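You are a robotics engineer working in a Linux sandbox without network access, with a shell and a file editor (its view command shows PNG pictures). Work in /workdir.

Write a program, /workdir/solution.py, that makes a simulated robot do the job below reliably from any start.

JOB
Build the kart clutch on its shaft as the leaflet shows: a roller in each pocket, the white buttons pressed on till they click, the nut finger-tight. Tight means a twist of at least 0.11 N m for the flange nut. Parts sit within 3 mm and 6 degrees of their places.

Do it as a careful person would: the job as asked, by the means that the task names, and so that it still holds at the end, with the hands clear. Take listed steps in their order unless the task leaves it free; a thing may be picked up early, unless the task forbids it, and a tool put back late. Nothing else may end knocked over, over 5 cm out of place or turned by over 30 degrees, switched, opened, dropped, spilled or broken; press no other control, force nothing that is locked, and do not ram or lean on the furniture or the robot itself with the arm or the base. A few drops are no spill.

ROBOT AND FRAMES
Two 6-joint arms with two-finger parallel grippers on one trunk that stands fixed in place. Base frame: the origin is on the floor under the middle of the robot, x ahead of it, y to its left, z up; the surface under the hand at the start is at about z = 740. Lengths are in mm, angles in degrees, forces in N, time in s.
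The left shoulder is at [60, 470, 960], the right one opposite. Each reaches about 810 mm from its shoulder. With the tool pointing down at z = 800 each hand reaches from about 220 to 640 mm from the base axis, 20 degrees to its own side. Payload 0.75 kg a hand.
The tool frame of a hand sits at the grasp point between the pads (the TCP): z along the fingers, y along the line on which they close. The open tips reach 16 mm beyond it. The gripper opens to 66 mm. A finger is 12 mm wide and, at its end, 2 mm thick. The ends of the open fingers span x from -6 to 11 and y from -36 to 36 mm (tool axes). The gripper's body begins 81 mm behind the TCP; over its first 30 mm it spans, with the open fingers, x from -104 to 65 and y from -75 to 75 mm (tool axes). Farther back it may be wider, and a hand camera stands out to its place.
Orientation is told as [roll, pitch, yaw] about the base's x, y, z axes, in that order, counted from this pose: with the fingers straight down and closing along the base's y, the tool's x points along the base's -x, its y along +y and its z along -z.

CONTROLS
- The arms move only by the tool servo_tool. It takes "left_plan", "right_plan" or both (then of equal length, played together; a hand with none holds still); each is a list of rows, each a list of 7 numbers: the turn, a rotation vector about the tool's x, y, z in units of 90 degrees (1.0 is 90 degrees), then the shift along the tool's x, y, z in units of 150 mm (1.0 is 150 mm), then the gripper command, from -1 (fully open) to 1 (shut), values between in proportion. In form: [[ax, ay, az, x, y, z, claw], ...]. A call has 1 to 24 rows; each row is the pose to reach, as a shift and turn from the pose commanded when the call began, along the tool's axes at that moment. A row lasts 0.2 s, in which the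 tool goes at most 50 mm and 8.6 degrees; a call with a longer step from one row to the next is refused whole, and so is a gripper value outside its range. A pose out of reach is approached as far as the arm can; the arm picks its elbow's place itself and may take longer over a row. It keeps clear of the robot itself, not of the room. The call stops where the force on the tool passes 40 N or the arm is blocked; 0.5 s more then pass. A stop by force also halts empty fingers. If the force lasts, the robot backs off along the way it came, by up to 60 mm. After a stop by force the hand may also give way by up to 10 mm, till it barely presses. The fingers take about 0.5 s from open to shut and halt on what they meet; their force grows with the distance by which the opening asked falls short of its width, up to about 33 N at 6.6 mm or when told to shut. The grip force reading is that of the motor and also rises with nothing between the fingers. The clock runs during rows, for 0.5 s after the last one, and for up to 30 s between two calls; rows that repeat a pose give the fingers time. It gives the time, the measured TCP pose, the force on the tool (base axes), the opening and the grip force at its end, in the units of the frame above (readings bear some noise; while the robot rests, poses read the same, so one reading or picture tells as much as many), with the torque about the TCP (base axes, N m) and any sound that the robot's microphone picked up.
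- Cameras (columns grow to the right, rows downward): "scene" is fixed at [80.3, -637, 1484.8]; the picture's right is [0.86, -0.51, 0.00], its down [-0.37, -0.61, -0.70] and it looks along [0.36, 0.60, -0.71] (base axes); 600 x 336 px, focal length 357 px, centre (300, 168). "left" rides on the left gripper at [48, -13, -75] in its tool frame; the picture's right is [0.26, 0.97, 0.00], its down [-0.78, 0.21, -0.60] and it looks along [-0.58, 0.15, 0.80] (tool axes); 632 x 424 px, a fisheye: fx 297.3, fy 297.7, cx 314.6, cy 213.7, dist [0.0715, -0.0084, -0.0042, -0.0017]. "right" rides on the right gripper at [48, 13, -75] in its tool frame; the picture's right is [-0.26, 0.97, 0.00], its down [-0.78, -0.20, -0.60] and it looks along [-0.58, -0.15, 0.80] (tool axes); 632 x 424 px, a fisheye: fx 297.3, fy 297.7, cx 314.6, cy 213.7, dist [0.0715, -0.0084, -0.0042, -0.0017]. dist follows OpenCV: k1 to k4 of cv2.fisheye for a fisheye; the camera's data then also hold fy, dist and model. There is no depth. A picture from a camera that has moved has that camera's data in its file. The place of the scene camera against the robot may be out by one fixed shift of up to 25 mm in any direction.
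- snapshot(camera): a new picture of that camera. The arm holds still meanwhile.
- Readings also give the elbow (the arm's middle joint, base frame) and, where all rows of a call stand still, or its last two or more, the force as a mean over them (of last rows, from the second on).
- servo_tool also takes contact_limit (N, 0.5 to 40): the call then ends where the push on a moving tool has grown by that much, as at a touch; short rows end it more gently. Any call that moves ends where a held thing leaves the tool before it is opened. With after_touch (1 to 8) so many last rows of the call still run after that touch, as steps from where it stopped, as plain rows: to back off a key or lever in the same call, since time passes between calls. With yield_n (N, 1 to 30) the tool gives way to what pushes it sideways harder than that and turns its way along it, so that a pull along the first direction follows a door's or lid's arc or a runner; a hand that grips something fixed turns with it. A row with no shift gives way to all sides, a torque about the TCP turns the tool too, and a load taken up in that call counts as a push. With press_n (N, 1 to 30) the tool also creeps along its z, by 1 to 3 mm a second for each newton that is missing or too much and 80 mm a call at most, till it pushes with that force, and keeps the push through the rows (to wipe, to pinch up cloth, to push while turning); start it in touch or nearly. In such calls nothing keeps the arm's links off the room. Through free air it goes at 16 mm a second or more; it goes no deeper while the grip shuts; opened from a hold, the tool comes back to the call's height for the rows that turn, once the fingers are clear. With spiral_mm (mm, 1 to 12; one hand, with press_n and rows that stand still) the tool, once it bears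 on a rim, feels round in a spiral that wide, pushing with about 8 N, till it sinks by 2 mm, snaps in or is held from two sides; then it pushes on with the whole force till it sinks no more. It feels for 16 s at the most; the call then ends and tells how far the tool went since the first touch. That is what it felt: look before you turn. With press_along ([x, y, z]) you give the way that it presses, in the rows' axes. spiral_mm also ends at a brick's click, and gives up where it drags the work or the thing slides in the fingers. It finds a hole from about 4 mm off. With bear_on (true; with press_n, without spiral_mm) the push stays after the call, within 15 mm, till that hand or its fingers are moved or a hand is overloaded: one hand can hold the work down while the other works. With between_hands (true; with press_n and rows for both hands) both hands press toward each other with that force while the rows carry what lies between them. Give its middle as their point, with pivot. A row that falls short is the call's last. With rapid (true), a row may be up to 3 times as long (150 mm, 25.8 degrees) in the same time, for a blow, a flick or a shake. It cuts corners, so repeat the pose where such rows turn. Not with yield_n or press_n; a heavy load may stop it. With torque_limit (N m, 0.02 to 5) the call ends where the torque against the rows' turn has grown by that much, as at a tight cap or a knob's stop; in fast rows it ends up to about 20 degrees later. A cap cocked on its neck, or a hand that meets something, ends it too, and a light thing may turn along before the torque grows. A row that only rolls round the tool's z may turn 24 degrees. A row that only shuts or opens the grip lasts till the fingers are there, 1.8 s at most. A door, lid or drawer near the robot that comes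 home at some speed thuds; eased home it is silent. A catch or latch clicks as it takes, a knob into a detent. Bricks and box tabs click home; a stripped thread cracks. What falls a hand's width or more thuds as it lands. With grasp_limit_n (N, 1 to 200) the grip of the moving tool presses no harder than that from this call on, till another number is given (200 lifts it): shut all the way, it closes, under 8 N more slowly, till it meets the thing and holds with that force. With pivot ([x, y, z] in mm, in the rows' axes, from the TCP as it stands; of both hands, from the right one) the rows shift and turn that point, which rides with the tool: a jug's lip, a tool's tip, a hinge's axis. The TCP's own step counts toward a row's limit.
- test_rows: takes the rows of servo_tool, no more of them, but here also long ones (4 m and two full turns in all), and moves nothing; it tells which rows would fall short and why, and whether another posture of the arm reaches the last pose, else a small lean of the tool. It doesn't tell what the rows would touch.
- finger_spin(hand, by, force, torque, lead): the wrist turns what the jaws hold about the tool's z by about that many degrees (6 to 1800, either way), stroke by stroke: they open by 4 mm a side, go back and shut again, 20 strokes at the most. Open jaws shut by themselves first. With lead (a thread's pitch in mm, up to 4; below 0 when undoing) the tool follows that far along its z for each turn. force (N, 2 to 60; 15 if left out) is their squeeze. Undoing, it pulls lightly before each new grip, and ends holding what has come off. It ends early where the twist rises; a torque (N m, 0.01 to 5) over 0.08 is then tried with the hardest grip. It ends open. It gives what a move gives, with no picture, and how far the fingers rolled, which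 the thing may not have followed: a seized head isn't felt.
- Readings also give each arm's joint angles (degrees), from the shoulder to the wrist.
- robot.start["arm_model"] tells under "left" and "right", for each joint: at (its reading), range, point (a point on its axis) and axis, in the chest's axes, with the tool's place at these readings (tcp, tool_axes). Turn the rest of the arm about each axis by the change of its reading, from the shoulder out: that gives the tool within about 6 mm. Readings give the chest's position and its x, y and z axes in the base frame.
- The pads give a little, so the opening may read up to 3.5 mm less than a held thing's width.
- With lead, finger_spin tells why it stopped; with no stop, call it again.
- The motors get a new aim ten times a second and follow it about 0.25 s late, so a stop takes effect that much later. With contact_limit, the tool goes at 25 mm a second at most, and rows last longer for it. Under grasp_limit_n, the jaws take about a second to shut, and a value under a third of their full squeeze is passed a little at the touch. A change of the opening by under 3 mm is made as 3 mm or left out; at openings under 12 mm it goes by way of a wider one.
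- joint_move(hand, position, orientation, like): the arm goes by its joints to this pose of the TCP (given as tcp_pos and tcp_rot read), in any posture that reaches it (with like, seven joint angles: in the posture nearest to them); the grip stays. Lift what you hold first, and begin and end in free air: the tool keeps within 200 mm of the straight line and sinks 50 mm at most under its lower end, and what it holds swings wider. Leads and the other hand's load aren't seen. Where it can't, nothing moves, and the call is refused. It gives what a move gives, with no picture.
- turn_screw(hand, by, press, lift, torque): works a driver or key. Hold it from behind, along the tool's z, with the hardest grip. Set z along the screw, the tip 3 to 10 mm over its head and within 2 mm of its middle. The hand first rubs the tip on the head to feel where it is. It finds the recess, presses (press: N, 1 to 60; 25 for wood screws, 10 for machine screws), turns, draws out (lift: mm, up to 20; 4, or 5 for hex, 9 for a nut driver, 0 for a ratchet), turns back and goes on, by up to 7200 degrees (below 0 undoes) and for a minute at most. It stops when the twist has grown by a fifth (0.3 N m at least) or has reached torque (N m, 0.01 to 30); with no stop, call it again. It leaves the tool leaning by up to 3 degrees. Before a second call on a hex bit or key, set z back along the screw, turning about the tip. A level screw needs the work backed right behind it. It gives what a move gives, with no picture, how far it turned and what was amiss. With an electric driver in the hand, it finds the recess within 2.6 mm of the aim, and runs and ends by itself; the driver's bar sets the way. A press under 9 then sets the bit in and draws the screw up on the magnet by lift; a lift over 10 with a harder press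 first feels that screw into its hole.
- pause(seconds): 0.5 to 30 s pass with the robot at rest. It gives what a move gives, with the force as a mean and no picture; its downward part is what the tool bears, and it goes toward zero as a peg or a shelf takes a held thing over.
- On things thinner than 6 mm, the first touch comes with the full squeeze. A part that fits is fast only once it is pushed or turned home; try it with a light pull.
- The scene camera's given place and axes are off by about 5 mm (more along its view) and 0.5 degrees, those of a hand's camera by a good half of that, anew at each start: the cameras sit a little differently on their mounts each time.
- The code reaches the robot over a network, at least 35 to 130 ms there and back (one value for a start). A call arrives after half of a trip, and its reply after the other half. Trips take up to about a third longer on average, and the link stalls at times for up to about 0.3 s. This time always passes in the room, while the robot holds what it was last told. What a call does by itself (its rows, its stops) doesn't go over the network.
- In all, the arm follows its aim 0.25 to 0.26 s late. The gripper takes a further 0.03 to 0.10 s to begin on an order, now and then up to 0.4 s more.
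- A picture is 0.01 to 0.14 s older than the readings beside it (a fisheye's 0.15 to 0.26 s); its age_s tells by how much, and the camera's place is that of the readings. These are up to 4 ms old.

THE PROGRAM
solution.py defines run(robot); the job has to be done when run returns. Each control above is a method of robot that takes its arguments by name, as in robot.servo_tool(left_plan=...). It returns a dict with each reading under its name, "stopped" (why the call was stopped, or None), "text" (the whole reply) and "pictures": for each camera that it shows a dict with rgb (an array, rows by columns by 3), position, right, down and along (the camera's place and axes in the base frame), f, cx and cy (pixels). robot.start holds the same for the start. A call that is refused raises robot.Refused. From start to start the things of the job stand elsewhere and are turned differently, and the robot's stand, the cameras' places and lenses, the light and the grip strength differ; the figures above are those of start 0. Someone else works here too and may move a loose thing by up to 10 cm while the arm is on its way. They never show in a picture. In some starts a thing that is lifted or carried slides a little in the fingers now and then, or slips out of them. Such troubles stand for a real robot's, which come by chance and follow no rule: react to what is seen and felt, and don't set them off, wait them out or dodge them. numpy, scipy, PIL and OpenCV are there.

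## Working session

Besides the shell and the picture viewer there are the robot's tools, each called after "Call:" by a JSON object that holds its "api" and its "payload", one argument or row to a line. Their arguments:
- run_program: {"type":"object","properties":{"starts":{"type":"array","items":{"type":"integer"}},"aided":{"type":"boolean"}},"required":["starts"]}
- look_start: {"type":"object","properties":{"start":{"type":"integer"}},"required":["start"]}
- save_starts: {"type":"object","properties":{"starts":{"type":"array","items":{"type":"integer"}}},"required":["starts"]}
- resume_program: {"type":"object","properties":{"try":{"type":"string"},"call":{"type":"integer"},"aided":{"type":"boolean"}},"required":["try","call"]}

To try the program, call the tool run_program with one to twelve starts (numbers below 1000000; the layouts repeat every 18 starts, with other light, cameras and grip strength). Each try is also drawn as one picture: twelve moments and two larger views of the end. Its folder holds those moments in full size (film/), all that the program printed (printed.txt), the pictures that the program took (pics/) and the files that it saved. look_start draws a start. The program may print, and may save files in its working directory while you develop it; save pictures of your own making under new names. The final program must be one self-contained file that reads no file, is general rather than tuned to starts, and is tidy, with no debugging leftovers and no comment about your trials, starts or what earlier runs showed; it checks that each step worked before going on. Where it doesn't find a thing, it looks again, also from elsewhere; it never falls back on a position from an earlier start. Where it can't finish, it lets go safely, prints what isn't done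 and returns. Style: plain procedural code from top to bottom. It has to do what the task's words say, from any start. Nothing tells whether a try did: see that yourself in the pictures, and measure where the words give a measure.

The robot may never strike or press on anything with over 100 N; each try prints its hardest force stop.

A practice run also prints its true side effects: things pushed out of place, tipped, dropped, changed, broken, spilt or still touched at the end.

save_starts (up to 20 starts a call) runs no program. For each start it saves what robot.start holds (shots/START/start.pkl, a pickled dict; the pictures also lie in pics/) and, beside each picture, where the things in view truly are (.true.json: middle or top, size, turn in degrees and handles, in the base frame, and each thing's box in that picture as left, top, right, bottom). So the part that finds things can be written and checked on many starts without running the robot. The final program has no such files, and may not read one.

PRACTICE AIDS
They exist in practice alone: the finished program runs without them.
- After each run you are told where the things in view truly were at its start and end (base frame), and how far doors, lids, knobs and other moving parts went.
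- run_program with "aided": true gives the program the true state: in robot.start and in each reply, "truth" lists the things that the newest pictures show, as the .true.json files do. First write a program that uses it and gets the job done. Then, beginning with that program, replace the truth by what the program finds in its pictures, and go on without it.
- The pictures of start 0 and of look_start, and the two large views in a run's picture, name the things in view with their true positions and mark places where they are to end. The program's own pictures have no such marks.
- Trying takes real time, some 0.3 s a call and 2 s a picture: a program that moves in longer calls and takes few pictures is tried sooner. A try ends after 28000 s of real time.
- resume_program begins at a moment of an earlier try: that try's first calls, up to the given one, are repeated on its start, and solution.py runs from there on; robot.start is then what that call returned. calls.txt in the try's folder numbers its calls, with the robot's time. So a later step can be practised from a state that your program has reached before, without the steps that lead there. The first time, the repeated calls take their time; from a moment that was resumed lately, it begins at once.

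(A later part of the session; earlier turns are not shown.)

```bash
cd /workdir && cat src/10_geometry.py src/20_camera.py src/25_hand.py
```

```text
import cv2
import numpy as np
from scipy.spatial.transform import Rotation

# ---------------------------------------------------------------- geometry

HANDS = ('left', 'right')
OTHER = {'left': 'right', 'right': 'left'}
UP = np.array([0.0, 0.0, 1.0])
TOOL_DOWN = np.diag([-1.0, 1.0, -1.0])
TABLE = 740.0


def rot(vector):
    """Rotation matrix of a rotation vector in degrees."""
    return cv2.Rodrigues(np.radians(np.asarray(vector, float)))[0]


def rotvec(matrix):
    return Rotation.from_matrix(matrix).as_rotvec(degrees=True)


def rot_x(angle):
    return rot([angle, 0, 0])


def rot_y(angle):
    return rot([0, angle, 0])


def rot_z(angle):
    return rot([0, 0, angle])


def wrap(angle, period=360.0):
    return (angle + period / 2) % period - period / 2


def unit(vector):
    return vector / np.maximum(np.linalg.norm(vector, axis=-1, keepdims=True), 1e-9)


def heading(angle):
    """Level unit vector at an azimuth in degrees."""
    return np.array([np.cos(np.radians(angle)), np.sin(np.radians(angle)), 0.0])


def azimuth(vector):
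    return np.degrees(np.arctan2(vector[1], vector[0]))


def gap(a, b):
    """Level distance between two points."""
    return np.hypot(a[0] - b[0], a[1] - b[1])


def at_height(point, z):
    return np.array([point[0], point[1], z], float)


def tool_turn(facing, lean):
    """Tool axes with the camera looking toward `facing` and the fingers leaning that way."""
    return rot_z(facing) @ rot_y(-lean) @ TOOL_DOWN


# ---------------------------------------------------------------- kinematics
# Joint vectors: base turn, shoulder, elbow, forearm roll, wrist pitch, tool roll.

SHOULDER = {'left': np.array([60.0, 470.0, 959.6]), 'right': np.array([60.0, -470.0, 959.6])}
UPPER_ARM = np.array([60.0, 0.0, 300.0])
FOREARM, HAND_LENGTH = 300.0, 199.4
MIRROR = np.array([-1, 1, 1, -1, 1, -1])


def chain(hand, q):
    """Tool position and axes, and each joint's axis and pivot."""
    base = rot_z(q[0])
    upper = base @ rot_y(q[1])
    fore = upper @ rot_y(q[2])
    rolled = fore @ rot_z(q[3])
    pitched = rolled @ rot_y(q[4])
    tool = pitched @ rot_z(q[5])
    shoulder = SHOULDER[hand]
    elbow = shoulder + upper @ UPPER_ARM
    wrist = elbow + FOREARM * fore[:, 2]
    axes = np.array([base[:, 2], upper[:, 1], fore[:, 1], rolled[:, 2], pitched[:, 1], tool[:, 2]])
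    pivots = np.array([shoulder, shoulder, elbow, wrist, wrist, wrist])
    return wrist + HAND_LENGTH * tool[:, 2], tool, axes, pivots


def forward(hand, q):
    return chain(hand, q)[:2]


def jacobian(hand, q):
    """Tool shift (mm) and turn (degrees) for each degree of each joint."""
    tip, _, axes, pivots = chain(hand, q)
    return np.vstack([np.radians(np.cross(axes, tip - pivots).T), axes.T])


def inverse(hand, position, turn):
    """Elbow-up joint angles for a tool pose, or None beyond the arm's length."""
    wrist = position - HAND_LENGTH * turn[:, 2] - SHOULDER[hand]
    reach, upper = np.linalg.norm(wrist), np.linalg.norm(UPPER_ARM)
    if not 60 < reach < upper + FOREARM - 0.01:
        return None
    crank = np.degrees(np.arctan2(UPPER_ARM[0], UPPER_ARM[2]))
    lift = np.arccos((upper ** 2 + reach ** 2 - FOREARM ** 2) / (2 * upper * reach))
    bend = np.arccos((reach ** 2 - upper ** 2 - FOREARM ** 2) / (2 * upper * FOREARM))
    q0 = azimuth(wrist)
    q1 = np.degrees(np.arctan2(np.hypot(wrist[0], wrist[1]), wrist[2]) - lift) - crank
    q2 = np.degrees(bend) + crank
    rest = (rot_z(q0) @ rot_y(q1 + q2)).T @ turn
    pitch = np.degrees(np.arccos(np.clip(rest[2, 2], -1, 1)))
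    return np.array([q0, q1, q2, azimuth(rest[:, 2]), pitch, azimuth([-rest[2, 0], rest[2, 1]])])


def weight_torque(hand, q):
    """Rough torque of the arm's own weight about each joint, in N m."""
    _, tool, axes, pivots = chain(hand, q)
    shoulder, elbow, wrist = pivots[1:4]
    places = np.array([(shoulder + elbow) / 2, (elbow + wrist) / 2, wrist, wrist + 90 * tool[:, 2]])
    masses = np.array([1.2, 1.0, 0.6, 0.7])
    carried = np.arange(6)[:, None] <= np.array([1, 2, 4, 5])
    levers = ((places - pivots[:, None]) * (masses * carried)[..., None]).sum(1)
    return (np.cross(levers, -0.0098 * UP) * axes).sum(1)


def read_joints(hand, reply):
    """Joint angles of a reply, sharpened with the finer tool and elbow readings."""
    listed = np.delete(reply[hand + '_joint angles'], 2) * (MIRROR if hand == 'left' else 1)
    turn = Rotation.from_euler('xyz', reply[hand + '_tcp_rot'], degrees=True).as_matrix() @ TOOL_DOWN
    tip, tool, axes, pivots = chain(hand, listed)
    elbow = np.zeros((3, 6))
    elbow[:, :2] = np.radians(np.cross(axes[:2], pivots[2] - pivots[:2]).T)
    weights = np.repeat([10, 20, 2, 25], [3, 3, 3, 6])
    rows = np.vstack([jacobian(hand, listed), elbow, np.eye(6)])
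    errors = np.r_[reply[hand + '_tcp_pos'] - tip, rotvec(turn @ tool.T),
                   reply[hand + '_elbow'] - pivots[2], np.zeros(6)]
    return listed + np.linalg.lstsq(rows * weights[:, None], errors * weights, rcond=None)[0]


# ---------------------------------------------------------------- true poses
# The readings come from the motors. The true pose is the read one corrected by
# joint offsets, sag under the arm's weight, and a shifted base and camera mount.

TERMS = {'offset': [1.0, 1.5, 1.5, 2.0, 2.0, 3.0], 'sag': [0.0, 0.05, 0.1, 0.2, 0.2, 0.0],
         'base_shift': [3.0] * 3, 'base_turn': [0.4] * 3, 'mount_shift': [3.0] * 3, 'mount_turn': [0.3] * 3}
ARM = {hand: {term: np.zeros(len(spread)) for term, spread in TERMS.items()} for hand in HANDS}


def true_tool(hand, q):
    """True tool position and axes at these joint readings."""
    arm = ARM[hand]
    tip, tool = forward(hand, q + arm['offset'] + arm['sag'] * weight_torque(hand, q))
    base = rot(arm['base_turn'])
    return SHOULDER[hand] + arm['base_shift'] + base @ (tip - SHOULDER[hand]), base @ tool


def joints_for(hand, position, turn):
    """Joint readings at which the tool truly has this pose, or None."""
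    arm = ARM[hand]
    back = rot(arm['base_turn']).T
    q = inverse(hand, SHOULDER[hand] + back @ (position - SHOULDER[hand] - arm['base_shift']), back @ turn)
    if q is None:
        return None
    return q - arm['offset'] - arm['sag'] * weight_torque(hand, q)


def mount(hand):
    """The camera's place and axes in the tool frame."""
    arm = ARM[hand]
    place, axes = arm['lens']['mount']
    return place + arm['mount_shift'], rot(arm['mount_turn']) @ axes


def locate(view):
    """Give a picture its true tool and camera pose."""
    tip, tool = true_tool(view['hand'], view['q'])
    place, axes = mount(view['hand'])
    view.update(tip=tip, tool=tool, eye=tip + tool @ place, axes=tool @ axes)
    return view


# ---------------------------------------------------------------- pictures

def learn_lens(hand, reply):
    picture = reply['pictures'][hand]
    tool = Rotation.from_euler('xyz', reply[hand + '_tcp_rot'], degrees=True).as_matrix() @ TOOL_DOWN
    axes = np.array([picture['right'], picture['down'], picture['along']]).T
    ARM[hand]['lens'] = {
        'focal': np.array([picture['f'], picture.get('fy', picture['f'])]),
        'centre': np.array([picture['cx'], picture['cy']]),
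        'dist': np.array(picture['dist']) if 'dist' in picture else None,
        'mount': (tool.T @ (np.array(picture['position']) - reply[hand + '_tcp_pos']),
                  Rotation.from_matrix(tool.T @ axes).as_matrix())}


def to_pixels(hand, local):
    """Pixels of points given in the camera's axes."""
    lens = ARM[hand]['lens']
    side = np.maximum(np.hypot(local[..., 0], local[..., 1]), 1e-9)
    angle = np.arctan2(side, local[..., 2])
    if lens['dist'] is None:
        radius = np.tan(np.minimum(angle, 1.5))
    else:
        angle = np.minimum(angle, 1.4)
        radius = angle * np.polyval(np.r_[lens['dist'][::-1], 1], angle ** 2)
    return lens['centre'] + lens['focal'] * local[..., :2] * (radius / side)[..., None]


def project(view, points):
    return to_pixels(view['hand'], (points - view['eye']) @ view['axes'])


def sample(image, pixels, interpolation=cv2.INTER_LINEAR):
    """Values of an image at an array of pixel positions; zero outside."""
    grid = np.ascontiguousarray(pixels.reshape(-1, pixels.shape[-2], 2), np.float32)
    values = cv2.remap(image, grid, None, interpolation)
    return values.reshape(pixels.shape[:-1] + image.shape[2:])


def blur(image, sigma):
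    return cv2.GaussianBlur(image, (0, 0), sigma)


def disc(radius):
    return cv2.getStructuringElement(cv2.MORPH_ELLIPSE, (2 * int(radius) + 1,) * 2)


def level_grid(low, high, z, step=1.0):
    """Points of a level rectangle; rows run along x, columns along y."""
    x, y = np.meshgrid(np.arange(low[0], high[0], step), np.arange(low[1], high[1], step), indexing='ij')
    return np.dstack([x, y, np.full_like(x, z)])


def top_view(view, grid, flattest=0.5):
    """The picture resampled on a level grid, and where that is of use."""
    pixels = project(view, grid)
    steepness = (view['eye'][2] - grid[..., 2]) / np.linalg.norm(grid - view['eye'], axis=-1)
    seen = (sample(view['clear'], pixels, cv2.INTER_NEAREST) > 0) & (steepness > flattest)
    return sample(view['rgb'], pixels).astype(np.float32), seen


# ---------------------------------------------------------------- the hand's shape

FINGER_TIP = np.array([3.3, 0.0, 15.8])
HAND_BODY = np.array([[x, y, z] for x in (-104, -70, -35, 0, 35, 65) for y in (-75, -38, 0, 38, 75)
                      for z in (-81, -111)] + [[55, y, -68] for y in (-25, 0, 25)], float)


def finger_points(width, side):
    """Points on one finger, in the tool frame."""
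    return np.array([[x, side * (width / 2 + y), FINGER_TIP[2] - depth]
                     for depth in (0, 6, 12, 20, 30, 42, 56, 72, 90)
                     for x in np.linspace(-1.8 - 0.27 * depth, 8.4 + 0.35 * min(depth, 66), 3)
                     for y in (0.1 * depth, 2 + 0.4 * depth)])


def clear_of_fingers(view):
    """Mask of the pixels that show neither a finger nor the dark rim of the lens."""
    hand = view['hand']
    place, axes = mount(hand)
    hidden = np.zeros(view['rgb'].shape[:2], np.uint8)
    for side in (-1, 1):
        pixels = to_pixels(hand, (finger_points(view['width'], side) - place) @ axes).reshape(-1, 6, 2)
        for near, far in zip(pixels, pixels[1:]):
            cv2.fillConvexPoly(hidden, cv2.convexHull(np.vstack([near, far]).round().astype(np.int32)), 1)
    hidden = cv2.dilate(hidden, disc(4))
    lens = ARM[hand]['lens']
    rows, columns = np.indices(hidden.shape)
    off_axis = np.hypot(columns - lens['centre'][0], rows - lens['centre'][1]) / lens['focal'][0]
    clear = ((hidden == 0) & (off_axis < 1.1)).astype(np.uint8)
    return cv2.copyMakeBorder(clear[3:-3, 3:-3], 3, 3, 3, 3, cv2.BORDER_CONSTANT)
```

```bash
cd /workdir && cat src/40_edges.py src/50_motion.py src/55_survey.py
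```

```text
# ---------------------------------------------------------------- shapes of the parts
# An outline is an array of short 3D strokes: [..., n, (point, direction), xyz].

def circle(radius, z, centre=(0, 0)):
    angles = np.linspace(0, 2 * np.pi, int(12 + 1.5 * radius), endpoint=False)
    out = np.c_[np.cos(angles), np.sin(angles), 0 * angles]
    return np.stack([radius * out + [centre[0], centre[1], z], np.cross(UP, out)], 1)


def segment(a, b):
    a, b = np.array(a, float), np.array(b, float)
    count = int(np.clip(np.linalg.norm(b - a) / 2, 2, 14))
    points = a + np.outer((np.arange(count) + 0.5) / count, b - a)
    return np.stack([points, np.tile(unit(b - a), (count, 1))], 1)


def repeated(strokes, angles):
    return np.vstack([np.vstack(strokes) @ rot_z(angle).T for angle in angles])


POST_RADIUS, POCKET_RADIUS, POCKET_FLOOR = 41.6, 34.0, 14.0
POSTS, POCKETS = (30, 150, 270), range(0, 360, 60)

# A part's own z is its axis. Cones are (radius, z, radius, z) of an outer face; rims are
# (radius, z, side it is seen from); marks are further strokes on the upper side.
SHAPES = {
    'shaft': {'cones': [(8.5, 60, 8.5, 110), (6, 114, 6, 126)], 'rims': [(5.3, 127, 1)]},
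    'collar': {'cones': [(8.5, 31, 8.5, 60), (21, 17, 21, 30)], 'rims': [(21, 30, 1)]},
    'spacer': {'cones': [(15.9, 0.8, 15.9, 9.2)], 'rims': [(15.8, 9.4, 1), (9.1, 9.7, 1)]},
    'fixed sheave': {'cones': [(52, 0, 52, 2), (12, 20, 12, 58)], 'rims': [(52, 2, 1), (11.7, 58, 1), (9, 58, 1)]},
    'idler': {'cones': [(16.9, 0.8, 16.9, 13.2)], 'rims': [(16.8, 13.4, 1), (12.9, 13.6, 1)]},
    'sliding sheave': {
        'cones': [], 'rims': [(52, 21.5, 1), (49, 21.5, 1), (16.5, 32, 1), (12.9, 32, 1)],
        'marks': np.vstack([repeated([segment((24, y, 22), (47, y, 22)) for y in (-10.4, -8.65, 8.65, 10.4)], POCKETS),
                            repeated([circle(4.75, 23.5, (POST_RADIUS, 0)), circle(2.4, 33.5, (POST_RADIUS, 0))],
                                     POSTS)])},
    'roller': {'cones': [(9, -6.5, 9, 6.5)], 'rims': [(9, 6.5, 1), (9, -6.5, -1), (5.5, 6.5, 1), (5.5, -6.5, -1)]},
    'button': {'cones': [(6.5, -10.5, 6.5, 8.5), (6.5, 8.5, 4.5, 10.5)],
               'rims': [(4.5, 10.5, 1), (6.5, -10.5, -1), (3.5, -10.5, -1)]},
    'ramp plate': {
        'cones': [], 'rims': [(49.7, 4, 1), (14.7, 16, 1), (9.3, 16, 1)],
        'marks': repeated([segment((34, -7.5, 4), (34, 7.5, 4)), segment((34, 7.5, 4), (49, 7.5, 4)),
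                           segment((34, -7.5, 4), (49, -7.5, 4))], POSTS)},
    'washer': {'cones': [(15.9, 0.6, 15.9, 4.4)], 'rims': [(15.8, 4.5, 1), (6.6, 4.7, 1)]},
    'nut': {'cones': [(12.5, 0, 12.5, 2)], 'rims': [(12.5, 2, 1), (6, 14, 1), (12.5, 0, -1), (6, 0, -1)],
            'marks': repeated([segment((9, -5.2, 14), (9, 5.2, 14))], POCKETS)}}


def outline_of(kind, eye):
    """The strokes of a part that show from an eye given in the part's own axes."""
    shape, level = SHAPES[kind], unit(at_height(eye, 0))
    strokes = [circle(radius, z) for radius, z, side in shape['rims'] if (eye[2] - z) * side > 0]
    if 'marks' in shape and eye[2] > 20:
        strokes.append(shape['marks'])
    for low_radius, low, high_radius, high in shape['cones']:
        aside = np.degrees(np.arccos(min(low_radius / np.hypot(eye[0], eye[1]), 1)))
        for side in (-1, 1):
            out = rot_z(side * aside) @ level
            strokes.append(segment(low_radius * out + low * UP, high_radius * out + high * UP))
        for radius, z, far in ((low_radius, low, eye[2] > low), (high_radius, high, eye[2] < high)):
            ring = circle(radius, z)
            if far:
                strokes.append(ring[ring[:, 0] @ level > radius * np.cos(np.radians(aside))])
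    return np.vstack(strokes)


# ---------------------------------------------------------------- fitting outlines to pictures

def edge_field(view, sigma):
    """Colour gradient products of a picture, and where they are free of the fingers."""
    if ('edges', sigma) not in view:
        image = blur(np.sqrt(view['rgb'].astype(np.float32) + 4), sigma)
        dx, dy = (cv2.Sobel(image, cv2.CV_32F, k, 1 - k, scale=sigma / 8) for k in (1, 0))
        products = [(a * b).sum(2) for a, b in ((dx, dx), (dx, dy), (dy, dy))]
        view['edges', sigma] = np.dstack(products) * view['clear'][..., None]
    return view['edges', sigma]


def edge_support(view, strokes, sigma):
    """For each stroke, how clearly the picture has an edge along it (0 to 1)."""
    pixels = project(view, strokes[..., 0, :])
    along = unit(project(view, strokes[..., 0, :] + 0.2 * strokes[..., 1, :]) - pixels)
    xx, xy, yy = np.moveaxis(sample(edge_field(view, sigma), pixels), -1, 0)
    across = xx * along[..., 1] ** 2 - 2 * xy * along[..., 0] * along[..., 1] + yy * along[..., 0] ** 2
    strength = np.maximum(across, 0) / np.sqrt(xx + yy + 1e-6) * (across / (xx + yy + 1e-6))
    return strength / (strength + 0.5)


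def posed(outline, positions, turns):
    """An outline at several poses."""
    strokes = np.einsum('nij,skj->nski', turns, outline, optimize=True)
    strokes[:, :, 0] += positions[:, None]
    return strokes


def fit_pose(views, kind, position, turn, shifts, twists=(), stiffness=0.0):
    """Search the pose at which a part's outline lies best on the pictures' edges.

    `shifts` and `twists` are the vectors (mm, degrees) by which it may be off.
    Gives the position, the turn and the mean support of the visible strokes.
    """
    moves = np.array([np.r_[v, 0, 0, 0] for v in shifts] + [np.r_[0, 0, 0, v] for v in twists]).reshape(-1, 6)
    sights = []
    for view in views:
        outline = outline_of(kind, (view['eye'] - position) @ turn)
        shown = sample(view['clear'], project(view, outline[:, 0] @ turn.T + position)[None], cv2.INTER_NEAREST)[0]
        sights.append((view, outline, shown.sum()))

    def poses(amounts):
        steps = amounts @ moves
        return position + steps[:, :3], Rotation.from_rotvec(steps[:, 3:], degrees=True).as_matrix() @ turn

    def support(amounts, sigma):
        total = sum(edge_support(view, posed(outline, *poses(amounts)), sigma).sum(1) for view, outline, _ in sights)
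        return total / max(sum(shown for _, _, shown in sights), 20)

    chance = np.random.default_rng(0)
    amounts = chance.uniform(-1, 1, (150 * len(moves), len(moves)))
    for sigma in (2.4, 2.4, 1.5, 1.5, 0.9, 0.9, 0.9, 0.9):
        scores = support(amounts, sigma) - stiffness * (amounts ** 2).sum(1)
        best = amounts[np.argsort(-scores)[:4 + 3 * len(moves)]]
        scatter = chance.normal(size=(40 * len(moves), len(best))) @ (best - best[0]) * (1.3 / np.sqrt(len(best)))
        scatter += chance.normal(size=scatter.shape) * 0.008 * sigma
        amounts = np.vstack([best, np.clip(best[0] + scatter, -1, 1)])
    positions, turns = poses(best[:1])
    return positions[0], turns[0], support(best[:1], 0.9)[0]


# ---------------------------------------------------------------- moving the arms
# Each joint rests short of its aim by a bias, a sag and a friction band. These are
# learnt from the readings and added to the aims.

JOINT_LOW = np.array([-150, -60, 27, -150, 16, -165])
JOINT_HIGH = np.array([150, 65, 160, 150, 122, 165])
LAG_START = np.array([[0, 0, 0.28], [0, -0.11, 0.55], [0, -0.08, 0.5],
                      [0, -0.5, 0.17], [0, -0.6, 0.17], [0, 0, 0.4]])


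def take_readings(reply):
    for hand in HANDS:
        ARM[hand].update(q=read_joints(hand, reply), width=reply[hand + '_width'],
                         force=np.array(reply[hand + '_contact_force']))
    return reply


def pose(hand):
    return true_tool(hand, ARM[hand]['q'])


def lag_terms(hand, q, ways):
    return np.c_[np.ones(6), weight_torque(hand, q), ways]


def aim_for(hand, q, ways=np.zeros(6)):
    """The aim that brings the joints to q when they arrive moving in the given ways."""
    return q + (ARM[hand]['lag'] * lag_terms(hand, q, ways)).sum(1)


def learn_lag(hand, wanted, ways):
    """Kalman step on the lag of each joint that was meant to move."""
    arm = ARM[hand]
    for k, terms in enumerate(lag_terms(hand, wanted, ways)):
        if ways[k]:
            doubt = arm['doubt'][k] + np.diag([0.1, 0, 0.01]) ** 2
            gain = doubt @ terms / (terms @ doubt @ terms + 0.08 ** 2)
            arm['lag'][k] += gain * np.clip(wanted[k] - arm['q'][k], -0.6, 0.6)
            arm['doubt'][k] = doubt - np.outer(gain, terms @ doubt)


def set_aim(robot, hand, aim):
    """Give the arm an absolute aim, so that the aim is known again."""
    tip, tool = forward(hand, aim)
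    angles = Rotation.from_matrix(tool @ TOOL_DOWN.T).as_euler('xyz', degrees=True)
    take_readings(robot.joint_move(hand=hand, position=tip.tolist(), orientation=angles.tolist()))
    ARM[hand]['aim'] = aim


def step_size(hand, a, b):
    """The step between two joint vectors as a share of the longest row."""
    (tip_a, tool_a), (tip_b, tool_b) = forward(hand, a), forward(hand, b)
    return max(np.linalg.norm(tip_b - tip_a) / 48, np.linalg.norm(rotvec(tool_a.T @ tool_b)) / 8.3)


def play(robot, hand, aims, **options):
    """Send joint aims as rows; tells whether they all ran as asked."""
    arm = ARM[hand]
    rows = []
    for before, aim in zip([arm['aim']] + list(aims), aims):
        rows += list(np.linspace(before, aim, int(step_size(hand, before, aim) * 1.1) + 2)[1:])
    for batch in np.array_split(rows, -(-len(rows) // 24)):
        tip, tool = forward(hand, arm['aim'])
        plan = [[*rotvec(tool.T @ turn) / 90, *tool.T @ (place - tip) / 150, arm['claw']]
                for place, turn in (forward(hand, aim) for aim in batch)]
        reply = take_readings(robot.servo_tool(**{hand + '_plan': plan}, **options))
        arm['aim'] = batch[-1]
        if reply['stopped']:
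            arm['aim'] = arm['q']
            return False
        if 'out of reach' in reply['text']:
            set_aim(robot, hand, aim_for(hand, arm['q']))
            return False
    return True


def follow(robot, hand, path, pace=0.7, free=True):
    """Move smoothly through joint readings; `free` says that nothing is touched on the way."""
    path = np.array([ARM[hand]['q']] + list(path))
    lengths = np.cumsum([0] + [step_size(hand, a, b) + np.abs(b - a).max() / 30 + 1e-6
                               for a, b in zip(path, path[1:])])
    ramp = np.arange(1.0, int(lengths[-1] / pace) + 5)
    speeds = np.minimum(1, np.minimum(ramp / 3, ramp[::-1] / 4))
    marks = lengths[-1] * np.cumsum(speeds) / speeds.sum()
    wanted = np.array([np.interp(marks, lengths, joint) for joint in path.T]).T
    steps = np.diff(wanted, axis=0, prepend=path[:1])
    ways = np.sign(steps) * (np.abs(steps) > 1e-4)
    aims = [aim_for(hand, q, way) for q, way in zip(wanted, ways)]
    done = play(robot, hand, aims + aims[-1:] * 5)
    if done and free:
        learn_lag(hand, path[-1], ways[-1])
    return done


def rest(robot, hand, rows=2):
    """Let the joints sit in the middle of their friction."""
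    return play(robot, hand, [aim_for(hand, ARM[hand]['q'])] * rows)


def nudged(hand, q, point, shift, twist=0.0, joints=(1, 3, 4, 5)):
    """Joint readings that shift a point of the tool and twist it about the vertical, by these joints."""
    joints, q = list(joints), q.copy()
    tip, start = true_tool(hand, q)
    goal = tip + start @ point + shift
    weights = np.array([1, 1, 1 if 1 in joints else 0.02, 1])
    for _ in range(3):
        tip, tool = true_tool(hand, q)
        slopes = jacobian(hand, q + ARM[hand]['offset'])
        slopes[:3] += np.radians(np.cross(slopes[3:].T, tool @ point).T)
        slopes = slopes[[0, 1, 2, 5]][:, joints] * weights[:, None]
        error = np.r_[goal - tip - tool @ point, twist - rotvec(tool @ start.T)[2]] * weights
        q[joints] += np.linalg.solve(slopes.T @ slopes + 0.01 * np.eye(len(joints)), slopes.T @ error)
    return q


def set_grip(robot, hand, width):
    """Open the fingers to a width, or shut them with 0."""
    ARM[hand]['claw'] = float(np.clip(1 - width / 33, -1, 1))
    rest(robot, hand, 5)
    return ARM[hand]['width']


def wake_arms(robot):
    take_readings(robot.start)
    for hand in HANDS:
        learn_lens(hand, robot.start)
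        spread = np.abs(LAG_START) * 0.25 + [0.1, 0, 0]
        ARM[hand].update(claw=-1.0, lag=LAG_START.copy(), doubt=np.array([np.diag(s ** 2) for s in spread]))
    for hand in HANDS:
        set_aim(robot, hand, aim_for(hand, ARM[hand]['q']))


# ---------------------------------------------------------------- looking round

SURVEY = np.array([[27, 41, 46, 21, 86, -109], [2, 23, 72, -21, 84, -89], [8, 28, 70, -17, 118, -12],
                   [0, 32, 60, 14, 118, 21], [18, 32, 62, 18, 117, 2], [35, 38, 47, 17, 77, 90],
                   [45, 32, 66, -10, 62, 40], [11, -7, 112, 17, 89, 7]], float)
PARKED = np.array([0.0, -10, 100, 0, 90, 0])


def sided(hand, q):
    """The right arm's joint vector mirrored for the left."""
    return q * MIRROR if hand == 'left' else q


def look(robot, hand):
    rest(robot, hand)
    picture = robot.snapshot(camera=hand)['pictures'][hand]
    view = locate({'hand': hand, 'q': ARM[hand]['q'], 'width': ARM[hand]['width'], 'rgb': picture['rgb']})
    view['clear'] = clear_of_fingers(view)
    return view


def survey(robot):
    """Pictures of the whole bench from both hands."""
    views = []
    for hand in HANDS:
        follow(robot, hand, [sided(hand, PARKED)])
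    for hand in HANDS:
        for q in SURVEY:
            follow(robot, hand, [sided(hand, q)])
            views.append(look(robot, hand))
        follow(robot, hand, [sided(hand, PARKED)])
    return views
```

```bash
cd /workdir && cat src/60_find.py src/30_calibration.py; cat dev/lib.py dev/spy.py dev/x1.py build.sh
```

```text
# ---------------------------------------------------------------- finding the parts
# A tint is a colour's lightness, redness and yellowness against the bench's wood.

LEVEL = np.eye(3)[:2]

# count, radius and height as it stands, lowest and highest tint, and the ring that has this tint
KINDS = {
    'ramp plate': (1, 50, 16, (-2, -2, -3), (2, -0.15, -0.6), (16, 46)),
    'sliding sheave': (1, 52, 34, (-1.2, -0.32, -0.62), (1, -0.05, -0.2), (14, 49)),
    'fixed sheave': (1, 52, 58, (-1.2, -0.2, 0.12), (1, 0.13, 2), (14, 49)),
    'roller': (6, 9, 13, (-2, -3, -0.45), (1, -0.28, 2), (0, 7)),
    'idler': (1, 17, 14, (-2, 0.13, 0.05), (1, 2, 2), (12, 17)),
    'spacer': (1, 16, 10, (-3, -0.3, -0.7), (-0.3, 0.04, -0.05), (9, 15.5)),
    'washer': (1, 16, 5, (-0.35, -0.3, -0.62), (1, 0, -0.14), (7.5, 15)),
    'nut': (1, 12.5, 14, (-2, -0.15, 0.14), (1, 0.15, 2), (5, 12)),
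    'button': (3, 6.5, 21, (-0.05, -0.3, -0.62), (1, 0, -0.13), (0, 7))}
JIG_TINT, JIG_SIZE = ((-1.3, 0.0, -0.6), (0.1, 0.5, -0.08)), np.array([130, 150])
THINGS = []
WORK = {}


def wood_colour(view):
    """The wood's colour in a picture, judged by its hue in this camera's other pictures."""
    if 'wood' not in view:
        top, seen = top_view(view, level_grid((200, -600), (680, 560), TABLE, 4.0), 0.3)
        colours = top[seen] if seen.sum() > 100 else view['rgb'][view['clear'] > 0].astype(np.float32)
        known = ARM[view['hand']].get('wood', np.median(colours, axis=0))
        tints = tint_of(colours, known)
        alike = (np.abs(tints) < [0.6, 0.08, 0.14]).all(1)
        view['wood'] = np.median(colours[alike], axis=0) if alike.sum() > 100 else known
    return view['wood']


def tint_of(colours, wood):
    logs = np.log(colours + 10) - np.log(wood + 10)
    return logs @ np.array([[2, 2, 2], [6, -6, 0], [3, 3, -6]], np.float32).T / 6


def tint_map(views, grid):
    """Median tint of a level grid over several pictures, and where any of them shows it."""
    layers = np.full((len(views),) + grid.shape, np.nan, np.float32)
    for layer, view in zip(layers, views):
        top, seen = top_view(view, grid, 0.4)
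        layer[seen] = tint_of(top[seen], wood_colour(view))
    layers.sort(axis=0)
    count = np.isfinite(layers[..., :1]).sum(0, keepdims=True)
    tints = np.nan_to_num(sum(np.take_along_axis(layers, k, 0)[0] for k in ((count - 1) // 2, count // 2)) / 2)
    seen = count[0, ..., 0] > 0
    wood = ((np.abs(tints) < [0.45, 0.09, 0.18]).all(2) & seen).astype(np.float32)
    size = (int(130 / (grid[1, 0, 0] - grid[0, 0, 0])),) * 2
    drift = cv2.blur(tints * wood[..., None], size) / (cv2.blur(wood, size)[..., None] + 0.03)
    return (tints - drift) * seen[..., None], seen


def within(tints, low, high):
    """How surely each tint lies between two others (0 to 1)."""
    margin = np.minimum(tints - np.float32(low), np.float32(high) - tints) / np.float32([0.2, 0.07, 0.1])
    return np.clip(0.5 + margin.min(-1), 0, 1)


def blob_scores(tints, grid, kind):
    """How much each place of a map looks like the middle of such a part."""
    low, high, (inner, outer) = KINDS[kind][3:]
    step = grid[1, 0, 0] - grid[0, 0, 0]
    span = np.arange(-int((outer + 14) / step), int((outer + 14) / step) + 1) * step
    radii = np.hypot(span[:, None], span)
    body, around = (radii >= inner) & (radii <= outer), (radii > outer + 6) & (radii < outer + 14)
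    return cv2.filter2D(within(tints, low, high), -1, (body / body.sum() - around / around.sum()).astype(np.float32))


def lying(yaw):
    """Axes of a part that lies with its own axis pointing to this azimuth."""
    return rot_z(yaw) @ rot_y(90)


def is_lying(thing):
    return abs(thing['turn'][2, 2]) < 0.7


def nearest_views(views, point, count):
    """The pictures that show a point from nearest."""
    showing = [view for view in views if sample(view['clear'], project(view, point)[None, None])[0, 0]]
    return sorted(showing, key=lambda view: np.linalg.norm(view['eye'] - point))[:count]


def size_up(views, kind, place):
    """Fit a part that was spotted near a place."""
    if kind in ('roller', 'button'):
        starts = [(at_height(place, TABLE + (17 if kind == 'roller' else 6.5)), lying(yaw), [50 * UP])
                  for yaw in range(0, 180 if kind == 'roller' else 360, 90)]
    else:
        starts = [(at_height(place, TABLE), np.eye(3), [60 * UP] if 'marks' in SHAPES[kind] else [])]
    views = nearest_views(views, starts[0][0], 4)
    reach = 14 if kind == 'sliding sheave' else 7
    fits = [fit_pose(views, kind, position, turn, reach * LEVEL, twists) for position, turn, twists in starts if views]
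    position, turn, support = max(fits, key=lambda fit: fit[2], default=(place, np.eye(3), 0))
    return {'kind': kind, 'position': position, 'turn': turn, 'support': support, 'fitted': False}


def spot(views, tints, grid, free, kind, count):
    """The likeliest parts of a kind on the free places of a map."""
    scores = blob_scores(tints, grid, kind) * free
    found = []
    while len(found) < count + 2 and scores.max() > 0.22:
        place = grid.reshape(-1, 3)[scores.argmax()]
        thing = size_up(views, kind, place)
        thing['score'] = scores.max() * thing['support']
        found.append(thing)
        scores[np.linalg.norm(grid - place, axis=2) < 2 * KINDS[kind][1] + 6] = 0
    return sorted(found, key=lambda thing: -thing['score'])[:count]


def outside(grid, things, margin=4):
    """Mask of the grid's places that none of these things covers."""
    free = np.ones(grid.shape[:2], bool)
    for thing in things:
        free &= np.linalg.norm(grid[..., :2] - thing['position'][:2], axis=2) > KINDS[thing['kind']][1] + margin
    return free


def find_jig(views, tints, grid):
    """Find the shaft, and mark the leaflet and what else stands behind the jig."""
    step = grid[1, 0, 0] - grid[0, 0, 0]
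    scores = cv2.blur(within(tints, *JIG_TINT), tuple((JIG_SIZE[::-1] / step).astype(int).tolist()))
    place = at_height(grid.reshape(-1, 3)[scores.argmax()], TABLE)
    views = nearest_views(views, place + 30 * UP, 6)
    WORK['axis'], _, support = fit_pose(views, 'collar', place, np.eye(3), 14 * LEVEL)
    paper = ((tints[..., 2] < -0.13) & (grid[..., 0] > place[0] + 80)).astype(np.uint8)
    _, labels, boxes, _ = cv2.connectedComponentsWithStats(cv2.morphologyEx(paper, cv2.MORPH_OPEN, disc(3 / step)))
    WORK['leaflet'] = np.zeros(grid.shape[:2], np.uint8)
    for label, (left, _, wide, _, _) in enumerate(boxes):
        if label and 200 < wide * step < 800 and left > 0:
            points = np.argwhere(labels == label)[:, ::-1]
            behind = np.c_[points[:, 0], np.full(len(points), len(grid))]
            cv2.fillConvexPoly(WORK['leaflet'], cv2.convexHull(np.vstack([points, behind])), 1)
    return scores.max() > 0.45 and support > 0.25


def find_parts(views):
    """Fill THINGS with the parts that the survey shows; tells whether the jig was found."""
    for hand in HANDS:
        ARM[hand]['wood'] = np.median([wood_colour(view) for view in views if view['hand'] == hand], axis=0)
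    grid = level_grid(BENCH_LOW, BENCH_HIGH, TABLE + 8, MAP_STEP)
    (tints, seen), raised = tint_map(views, grid), tint_map(views, grid + 12 * UP)[0]
    if not find_jig(views, tints, grid):
        return False
    wood = ((np.abs(tints) < [0.6, 0.1, 0.18]).all(2) & seen).astype(np.uint8)
    _, labels, boxes, _ = cv2.connectedComponentsWithStats(cv2.morphologyEx(wood, cv2.MORPH_OPEN, disc(6)))
    left, _, wide, _, _ = boxes[1 + boxes[1:, 4].argmax()]
    WORK['free'] = (WORK['leaflet'] == 0) & (np.abs(grid - WORK['axis'])[..., :2] > JIG_SIZE / 2).any(2)
    WORK['free'][:, :left + 4] = WORK['free'][:, left + wide - 4:] = WORK['free'][grid[..., 0] < 176] = False
    for kind in KINDS:
        THINGS.extend(spot(views, raised if kind == 'roller' else tints, grid,
                           WORK['free'] & outside(grid, THINGS), kind, KINDS[kind][0]))
    return True


# ---------------------------------------------------------------- self-calibration

BENCH_LOW, BENCH_HIGH, MAP_STEP = (150, -720), (790, 720), 2.0


def grain_marks(view):
    """Knots and specks of the bench top: places, rays in the camera's axes, descriptors."""
    low = np.maximum(view['eye'][:2] - 480, BENCH_LOW)
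    grid = level_grid(low, np.minimum(view['eye'][:2] + 480, BENCH_HIGH), TABLE)
    top, seen = top_view(view, grid)
    logs = np.log(blur(top, 1.2) + 8)
    tint = logs - np.median(logs[seen], axis=0)
    light = tint.mean(2)
    wood = seen & (np.linalg.norm(tint - light[..., None], axis=2) < 0.17) & (light > -0.6)
    wood = cv2.morphologyEx(wood.astype(np.uint8), cv2.MORPH_CLOSE, disc(4)) & seen
    grey, weight = np.log(top.mean(2) + 8), wood.astype(np.float32)
    detail = (grey - blur(grey * weight, 12) / (blur(weight, 12) + 1e-4)) * weight
    detail = np.clip(128 + 300 * blur(detail, 0.9), 0, 255).astype(np.uint8)
    sift = cv2.SIFT_create(nfeatures=1500, contrastThreshold=0.012, edgeThreshold=6)
    spots = {k.pt: cv2.KeyPoint(*k.pt, k.size, 0, k.response, k.octave)
             for k in sift.detect(detail, cv2.erode(wood, disc(6))) if k.size < 14}
    if len(spots) < 12:
        return None
    spots, descriptors = sift.compute(detail, list(spots.values()))
    places = np.array([grid[0, 0] + [k.pt[1] - 0.25, k.pt[0] - 0.25, 0] for k in spots])
    return places, unit((places - view['eye']) @ view['axes']), descriptors


def match_marks(a, b, radius, tolerance):
    """Rays of the marks that two pictures have in common."""
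    apart = np.hypot(*(a[0][:, None, k] - b[0][None, :, k] for k in range(2)))
    unlike = (a[2] ** 2).sum(1)[:, None] + (b[2] ** 2).sum(1) - 2 * a[2] @ b[2].T + 1e8 * (apart > radius)
    nearest = unlike.argmin(1)
    best = np.partition(unlike, 1, axis=1)
    first = np.flatnonzero((best[:, 0] < 300 ** 2) & (best[:, 0] < 0.72 * best[:, 1])
                           & (unlike.argmin(0)[nearest] == np.arange(len(nearest))))
    if len(first) < 12:
        return None
    warp, agreed = cv2.findHomography(a[0][first, :2], b[0][nearest[first], :2], cv2.RANSAC, tolerance)
    if warp is None or agreed.sum() < 12:
        return None
    first = first[agreed.ravel() > 0]
    return a[1][first], b[1][nearest[first]]


def adjust_terms(views, pairs):
    """Fit the correction terms so that matched rays meet on the bench; gives the misfit in mm."""
    slots = [(hand, term, k, spread) for hand in HANDS for term, spreads in TERMS.items()
             for k, spread in enumerate(spreads) if spread]
    spreads = np.array([slot[3] for slot in slots])
    owners = [np.concatenate([[pair[k]] * len(pair[2]) for pair in pairs]) for k in (0, 1)]
    rays = [np.concatenate([pair[k] for pair in pairs]) for k in (2, 3)]

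    def misfit(values):
        for (hand, term, k, _), value in zip(slots, values):
            ARM[hand][term][k] = value
        eyes = np.array([locate(view)['eye'] for view in views])
        axes = np.array([view['axes'] for view in views])
        hits, ranges = [], 0
        for owner, ray in zip(owners, rays):
            way = np.einsum('nij,nj->ni', axes[owner], ray)
            length = (TABLE - eyes[owner, 2]) / way[:, 2]
            hits.append(eyes[owner, :2] + way[:, :2] * length[:, None])
            ranges = ranges + length
        return ((hits[0] - hits[1]) * (700 / ranges)[:, None]).ravel()

    values = np.array([ARM[hand][term][k] for hand, term, k, _ in slots])
    for softness in (8, 3, 1.5, 0.7, 0.7):
        errors = misfit(values)
        slopes = np.array([misfit(values + 0.01 * step) - errors for step in np.eye(len(slots))]).T / 0.01
        weighted = slopes.T * (0.5 / (1 + (errors / softness) ** 2))
        values -= np.linalg.solve(weighted @ slopes + np.diag(spreads ** -2.0),
                                  weighted @ errors + values / spreads ** 2)
    return np.median(np.abs(misfit(values)))


def calibrate(views):
    """Find the arms' correction terms from the survey; tells whether that worked."""
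    for radius, tolerance in ((90, 3.0), (7, 1.3)):
        marks = [grain_marks(locate(view)) for view in views]
        pairs = []
        for i, a in enumerate(marks):
            for j, b in enumerate(marks[:i]):
                common = match_marks(a, b, radius, tolerance) if a and b else None
                if common:
                    pairs.append((i, j) + common)
        if len(pairs) < len(views):
            return False
        misfit = adjust_terms(views, pairs)
    tied = [views[k]['hand'] for k in {k for pair in pairs for k in pair[:2]}]
    print('calibration: %d marks, misfit %.2f mm' % (sum(len(pair[2]) for pair in pairs), misfit))
    return misfit < 0.7 and all(tied.count(hand) >= 6 for hand in HANDS)


import glob, pickle, sys, time
for f in sorted(glob.glob('/workdir/src/[1-8]*.py')): exec(compile(open(f).read(),f,'exec'))
np.set_printoptions(precision=2,suppress=True,linewidth=170)
def oldview(f):
    p=pickle.load(open(f,'rb')); h=p['h']
    if 'lens' not in ARM[h]: learn_lens(h,{'pictures':{h:p},h+'_tcp_rot':p['rot'],h+'_tcp_pos':p['tcp']})
    v=dict(hand=h,q=p['q'],rgb=p['rgb'],width=p['width'],name=f.split('/')[-1][:-4])
    v['clear']=cv2.erode((blur(p['rgb'].max(2),2)>8).astype(np.uint8),disc(4))
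    return locate(v)
def showcal():
    for h in HANDS: print(h,{k:np.round(ARM[h][k],2).tolist() for k in TERMS})
def save(name,im): cv2.imwrite(name,np.clip(im,0,255).astype(np.uint8)[...,::-1] if im.ndim==3 else np.clip(im,0,255).astype(np.uint8))
def tile(ims,cols):
    H=max(i.shape[0] for i in ims); W=max(i.shape[1] for i in ims)
    ims=[np.pad(i,((0,H-i.shape[0]),(0,W-i.shape[1]),(0,0))) for i in ims]
    while len(ims)%cols: ims.append(np.zeros_like(ims[0]))
    return np.vstack([np.hstack(ims[i:i+cols]) for i in range(0,len(ims),cols)])
def rays_of(view,uv):
    L=ARM[view['hand']]['lens']; xy=(np.asarray(uv,float).reshape(-1,2)-L['centre'])/L['focal']; rd=np.linalg.norm(xy,axis=1)
    th=np.linspace(0,1.4,2000); t=np.interp(rd,th*np.polyval(np.r_[L['dist'][::-1],1],th**2),th)
    return np.c_[xy*(np.sin(t)/np.maximum(rd,1e-9))[:,None],np.cos(t)]@view['axes'].T
def gam(im,g=0.7): return 255*(np.clip(im,0,255)/255.)**g
def rect_h(v,c,z,half,s=6):
    a=np.arange(-half*s,half*s+1)/s; X,Y=np.meshgrid(a,a,indexing='ij')
    return sample(v['rgb'],project(v,np.dstack([c[0]+X,c[1]+Y,z+0*X])),cv2.INTER_CUBIC).astype(np.float32)
def rect_v(v,c,z0,z1,half,s=6,ticks=True):
    side=unit(np.cross(UP,at_height(c,0)-at_height(v['eye'],0)))
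    Z,U=np.meshgrid(np.arange(z1*s,z0*s,-1)/s,np.arange(-half*s,half*s+1)/s,indexing='ij')
    im=np.ascontiguousarray(gam(sample(v['rgb'],project(v,at_height(c,0)+U[...,None]*side+Z[...,None]*UP),cv2.INTER_CUBIC)).astype(np.uint8))
    for z in range(int(z0),int(z1)):
        if z%5==0: cv2.line(im,(0,int((z1-z)*s)),(8,int((z1-z)*s)),(0,0,255),1); cv2.putText(im,str(z-740),(9,int((z1-z)*s)+4),0,0.35,(0,0,255),1)
    for u in range(-half,half+1):
        cv2.line(im,((u+half)*s,0),((u+half)*s,9 if u%5==0 else 4),(0,0,255),1)
    return im
def circ(c,r,z,n=90):
    a=np.linspace(0,2*np.pi,n,endpoint=False); return np.c_[c[0]+r*np.cos(a),c[1]+r*np.sin(a),np.full(n,z)]
def draw(v,curves,box,s=4,g=0.7):
    x0,y0,x1,y1=box; im=np.ascontiguousarray(cv2.resize(gam(v['rgb'][y0:y1,x0:x1],g).astype(np.uint8),None,fx=s,fy=s,interpolation=cv2.INTER_CUBIC))
    for P in curves:
        for p in (project(v,P)-[x0,y0]+0.5)*s-0.5: cv2.circle(im,(int(round(p[0])),int(round(p[1]))),1,(255,0,0),-1)
    return im
def around(v,P,half):
    u=project(v,np.array(P,float)).round().astype(int); x0=int(np.clip(u[0]-half,0,632-2*half)); y0=int(np.clip(u[1]-half,0,424-2*half)); return (x0,y0,x0+2*half,y0+2*half)
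def old4(n,h):
    p=pickle.load(open('/workdir/runs/004_start0/'+n+'.pkl','rb')); R=Rotation.from_euler('xyz',p['rot'],degrees=True).as_matrix()@TOOL_DOWN
    v=dict(hand=h,q=inverse(h,np.array(p['tcp']),R),rgb=p['rgb'],width=p['width'],name=n); v['clear']=np.ones((424,632),np.uint8); return locate(v)
def rect_l(v,c,yaw,z,u0,u1,w,s=10,g=0.8):
    U,W=np.meshgrid(np.arange(u0*s,u1*s+1)/s,np.arange(-w*s,w*s+1)/s)
    P=at_height(c,z)+U[...,None]*heading(yaw)+W[...,None]*heading(yaw-90)
    im=np.ascontiguousarray(gam(sample(v['rgb'],project(v,P),cv2.INTER_CUBIC),g).astype(np.uint8))
    for u in range(int(u0),int(u1)+1):
        x=int((u-u0)*s); cv2.line(im,(x,0),(x,8 if u%5==0 else 4),(0,0,255),1)
        if u%10==0: cv2.putText(im,str(u),(x-6,20),0,0.35,(0,0,255),1)
    for u in range(-w,w+1): cv2.line(im,(0,int((u+w)*s)),(8 if u%5==0 else 4,int((u+w)*s)),(0,0,255),1)
    return im
def load_run(d,lo=0,hi=9999):
    ARM.update(pickle.load(open(d+'/arm.pkl','rb'))); out=[]
    for f in sorted(glob.glob(d+'/v*.pkl')):
        if lo<=int(f.split('/v')[-1][:-4])<=hi: out.append(load_view(f))
    return sorted(out,key=lambda v:v['call'])
def load_view(f):
    v=locate(pickle.load(open(f,'rb'))); v['clear']=clear_of_fingers(v); return v
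SURV=['runs/011_start0','runs/011_start1']+['runs/013_start%d'%s for s in (2,3,22,5,6,7,8,9,10,11,12,13)]
def truths(V):
    T={}
    for v in V:
        for t in v['truth'] or []: T[t['name'],tuple(t['centre'])]=t
    return list(T.values())
def overlay(v,kind,p,R,half=70,s=4):
    o=outline_of(kind,(v['eye']-p)@R); P=o[:,0]@R.T+p; return draw(v,[P],around(v,P.mean(0),half),s)
def lying(yaw): return rot_z(yaw)@rot_y(90)


# ---- dev harness
import pickle, time, os
class Spy:
    def __init__(s,robot,n=0): s.r=robot; s.start=robot.start; s.n=n; s.log=[]; s.truth={}
    def __getattr__(s,k):
        f=getattr(s.r,k)
        if k=='Refused': return f
        def g(**kw):
            r=f(**kw); s.n+=1; s.last=r
            if k!='snapshot': s.log.append((s.n,k,kw,{a:b for a,b in r.items() if a not in('pictures','truth')}))
            return r
        return g
_look=look; NV=[0]
def look(robot,hand):
    v=_look(robot,hand); NV[0]+=1
    pickle.dump(dict(hand=hand,q=v['q'],width=v['width'],rgb=v['rgb'],truth=robot.last.get('truth'),call=robot.n),open('v%03d.pkl'%robot.n,'wb')); v['call']=robot.n
    return v
def run(robot):
    robot=Spy(robot); t=time.time()
    wake_arms(robot); views=survey(robot)
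    print(calibrate(views),time.time()-t,robot.n); pickle.dump(ARM,open('arm.pkl','wb'))
    if TEST:
        h='right'; rng=np.random.default_rng(1); P=FINGER_TIP
        def tip(): a,R=pose(h); return a+R@P
        for i in range(14):
            while 1:
                T=np.array([rng.uniform(330,560),rng.uniform(-450,-50),rng.uniform(900,920)]); R=tool_turn(rng.uniform(-20,90),rng.uniform(-20,45))
                q=joints_for(h,T-R@P,R); q2=joints_for(h,T-R@P+40*UP,R)
                if q is not None and q2 is not None and (q2>JOINT_LOW).all() and (q>JOINT_LOW).all() and (q<JOINT_HIGH).all(): break
            follow(robot,h,[q2]); follow(robot,h,[q]); out=[T-tip()]; e=q-ARM[h]['q']; rest(robot,h); out.append(T-tip())
            for k in range(3):
                d=T-tip(); follow(robot,h,[nudged(h,ARM[h]['q'],P,d,joints=(1,3,4,5) if abs(d[2])>1.2 else (3,4,5))]); out.append(T-tip())
            T=at_height(T,tip()[2]-10); follow(robot,h,[nudged(h,ARM[h]['q'],P,T-tip())]); out.append(T-tip())
            print(np.round(e,2),*[np.round(o,1) for o in out])
        print(ARM[h]['lag'].round(2).tolist())
    pickle.dump(robot.log,open('log.pkl','wb'))
#!/bin/sh
# usage: build.sh [dev files...]
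cd /workdir; cat src/*.py "$@" > solution.py; python3 -m py_compile solution.py
```

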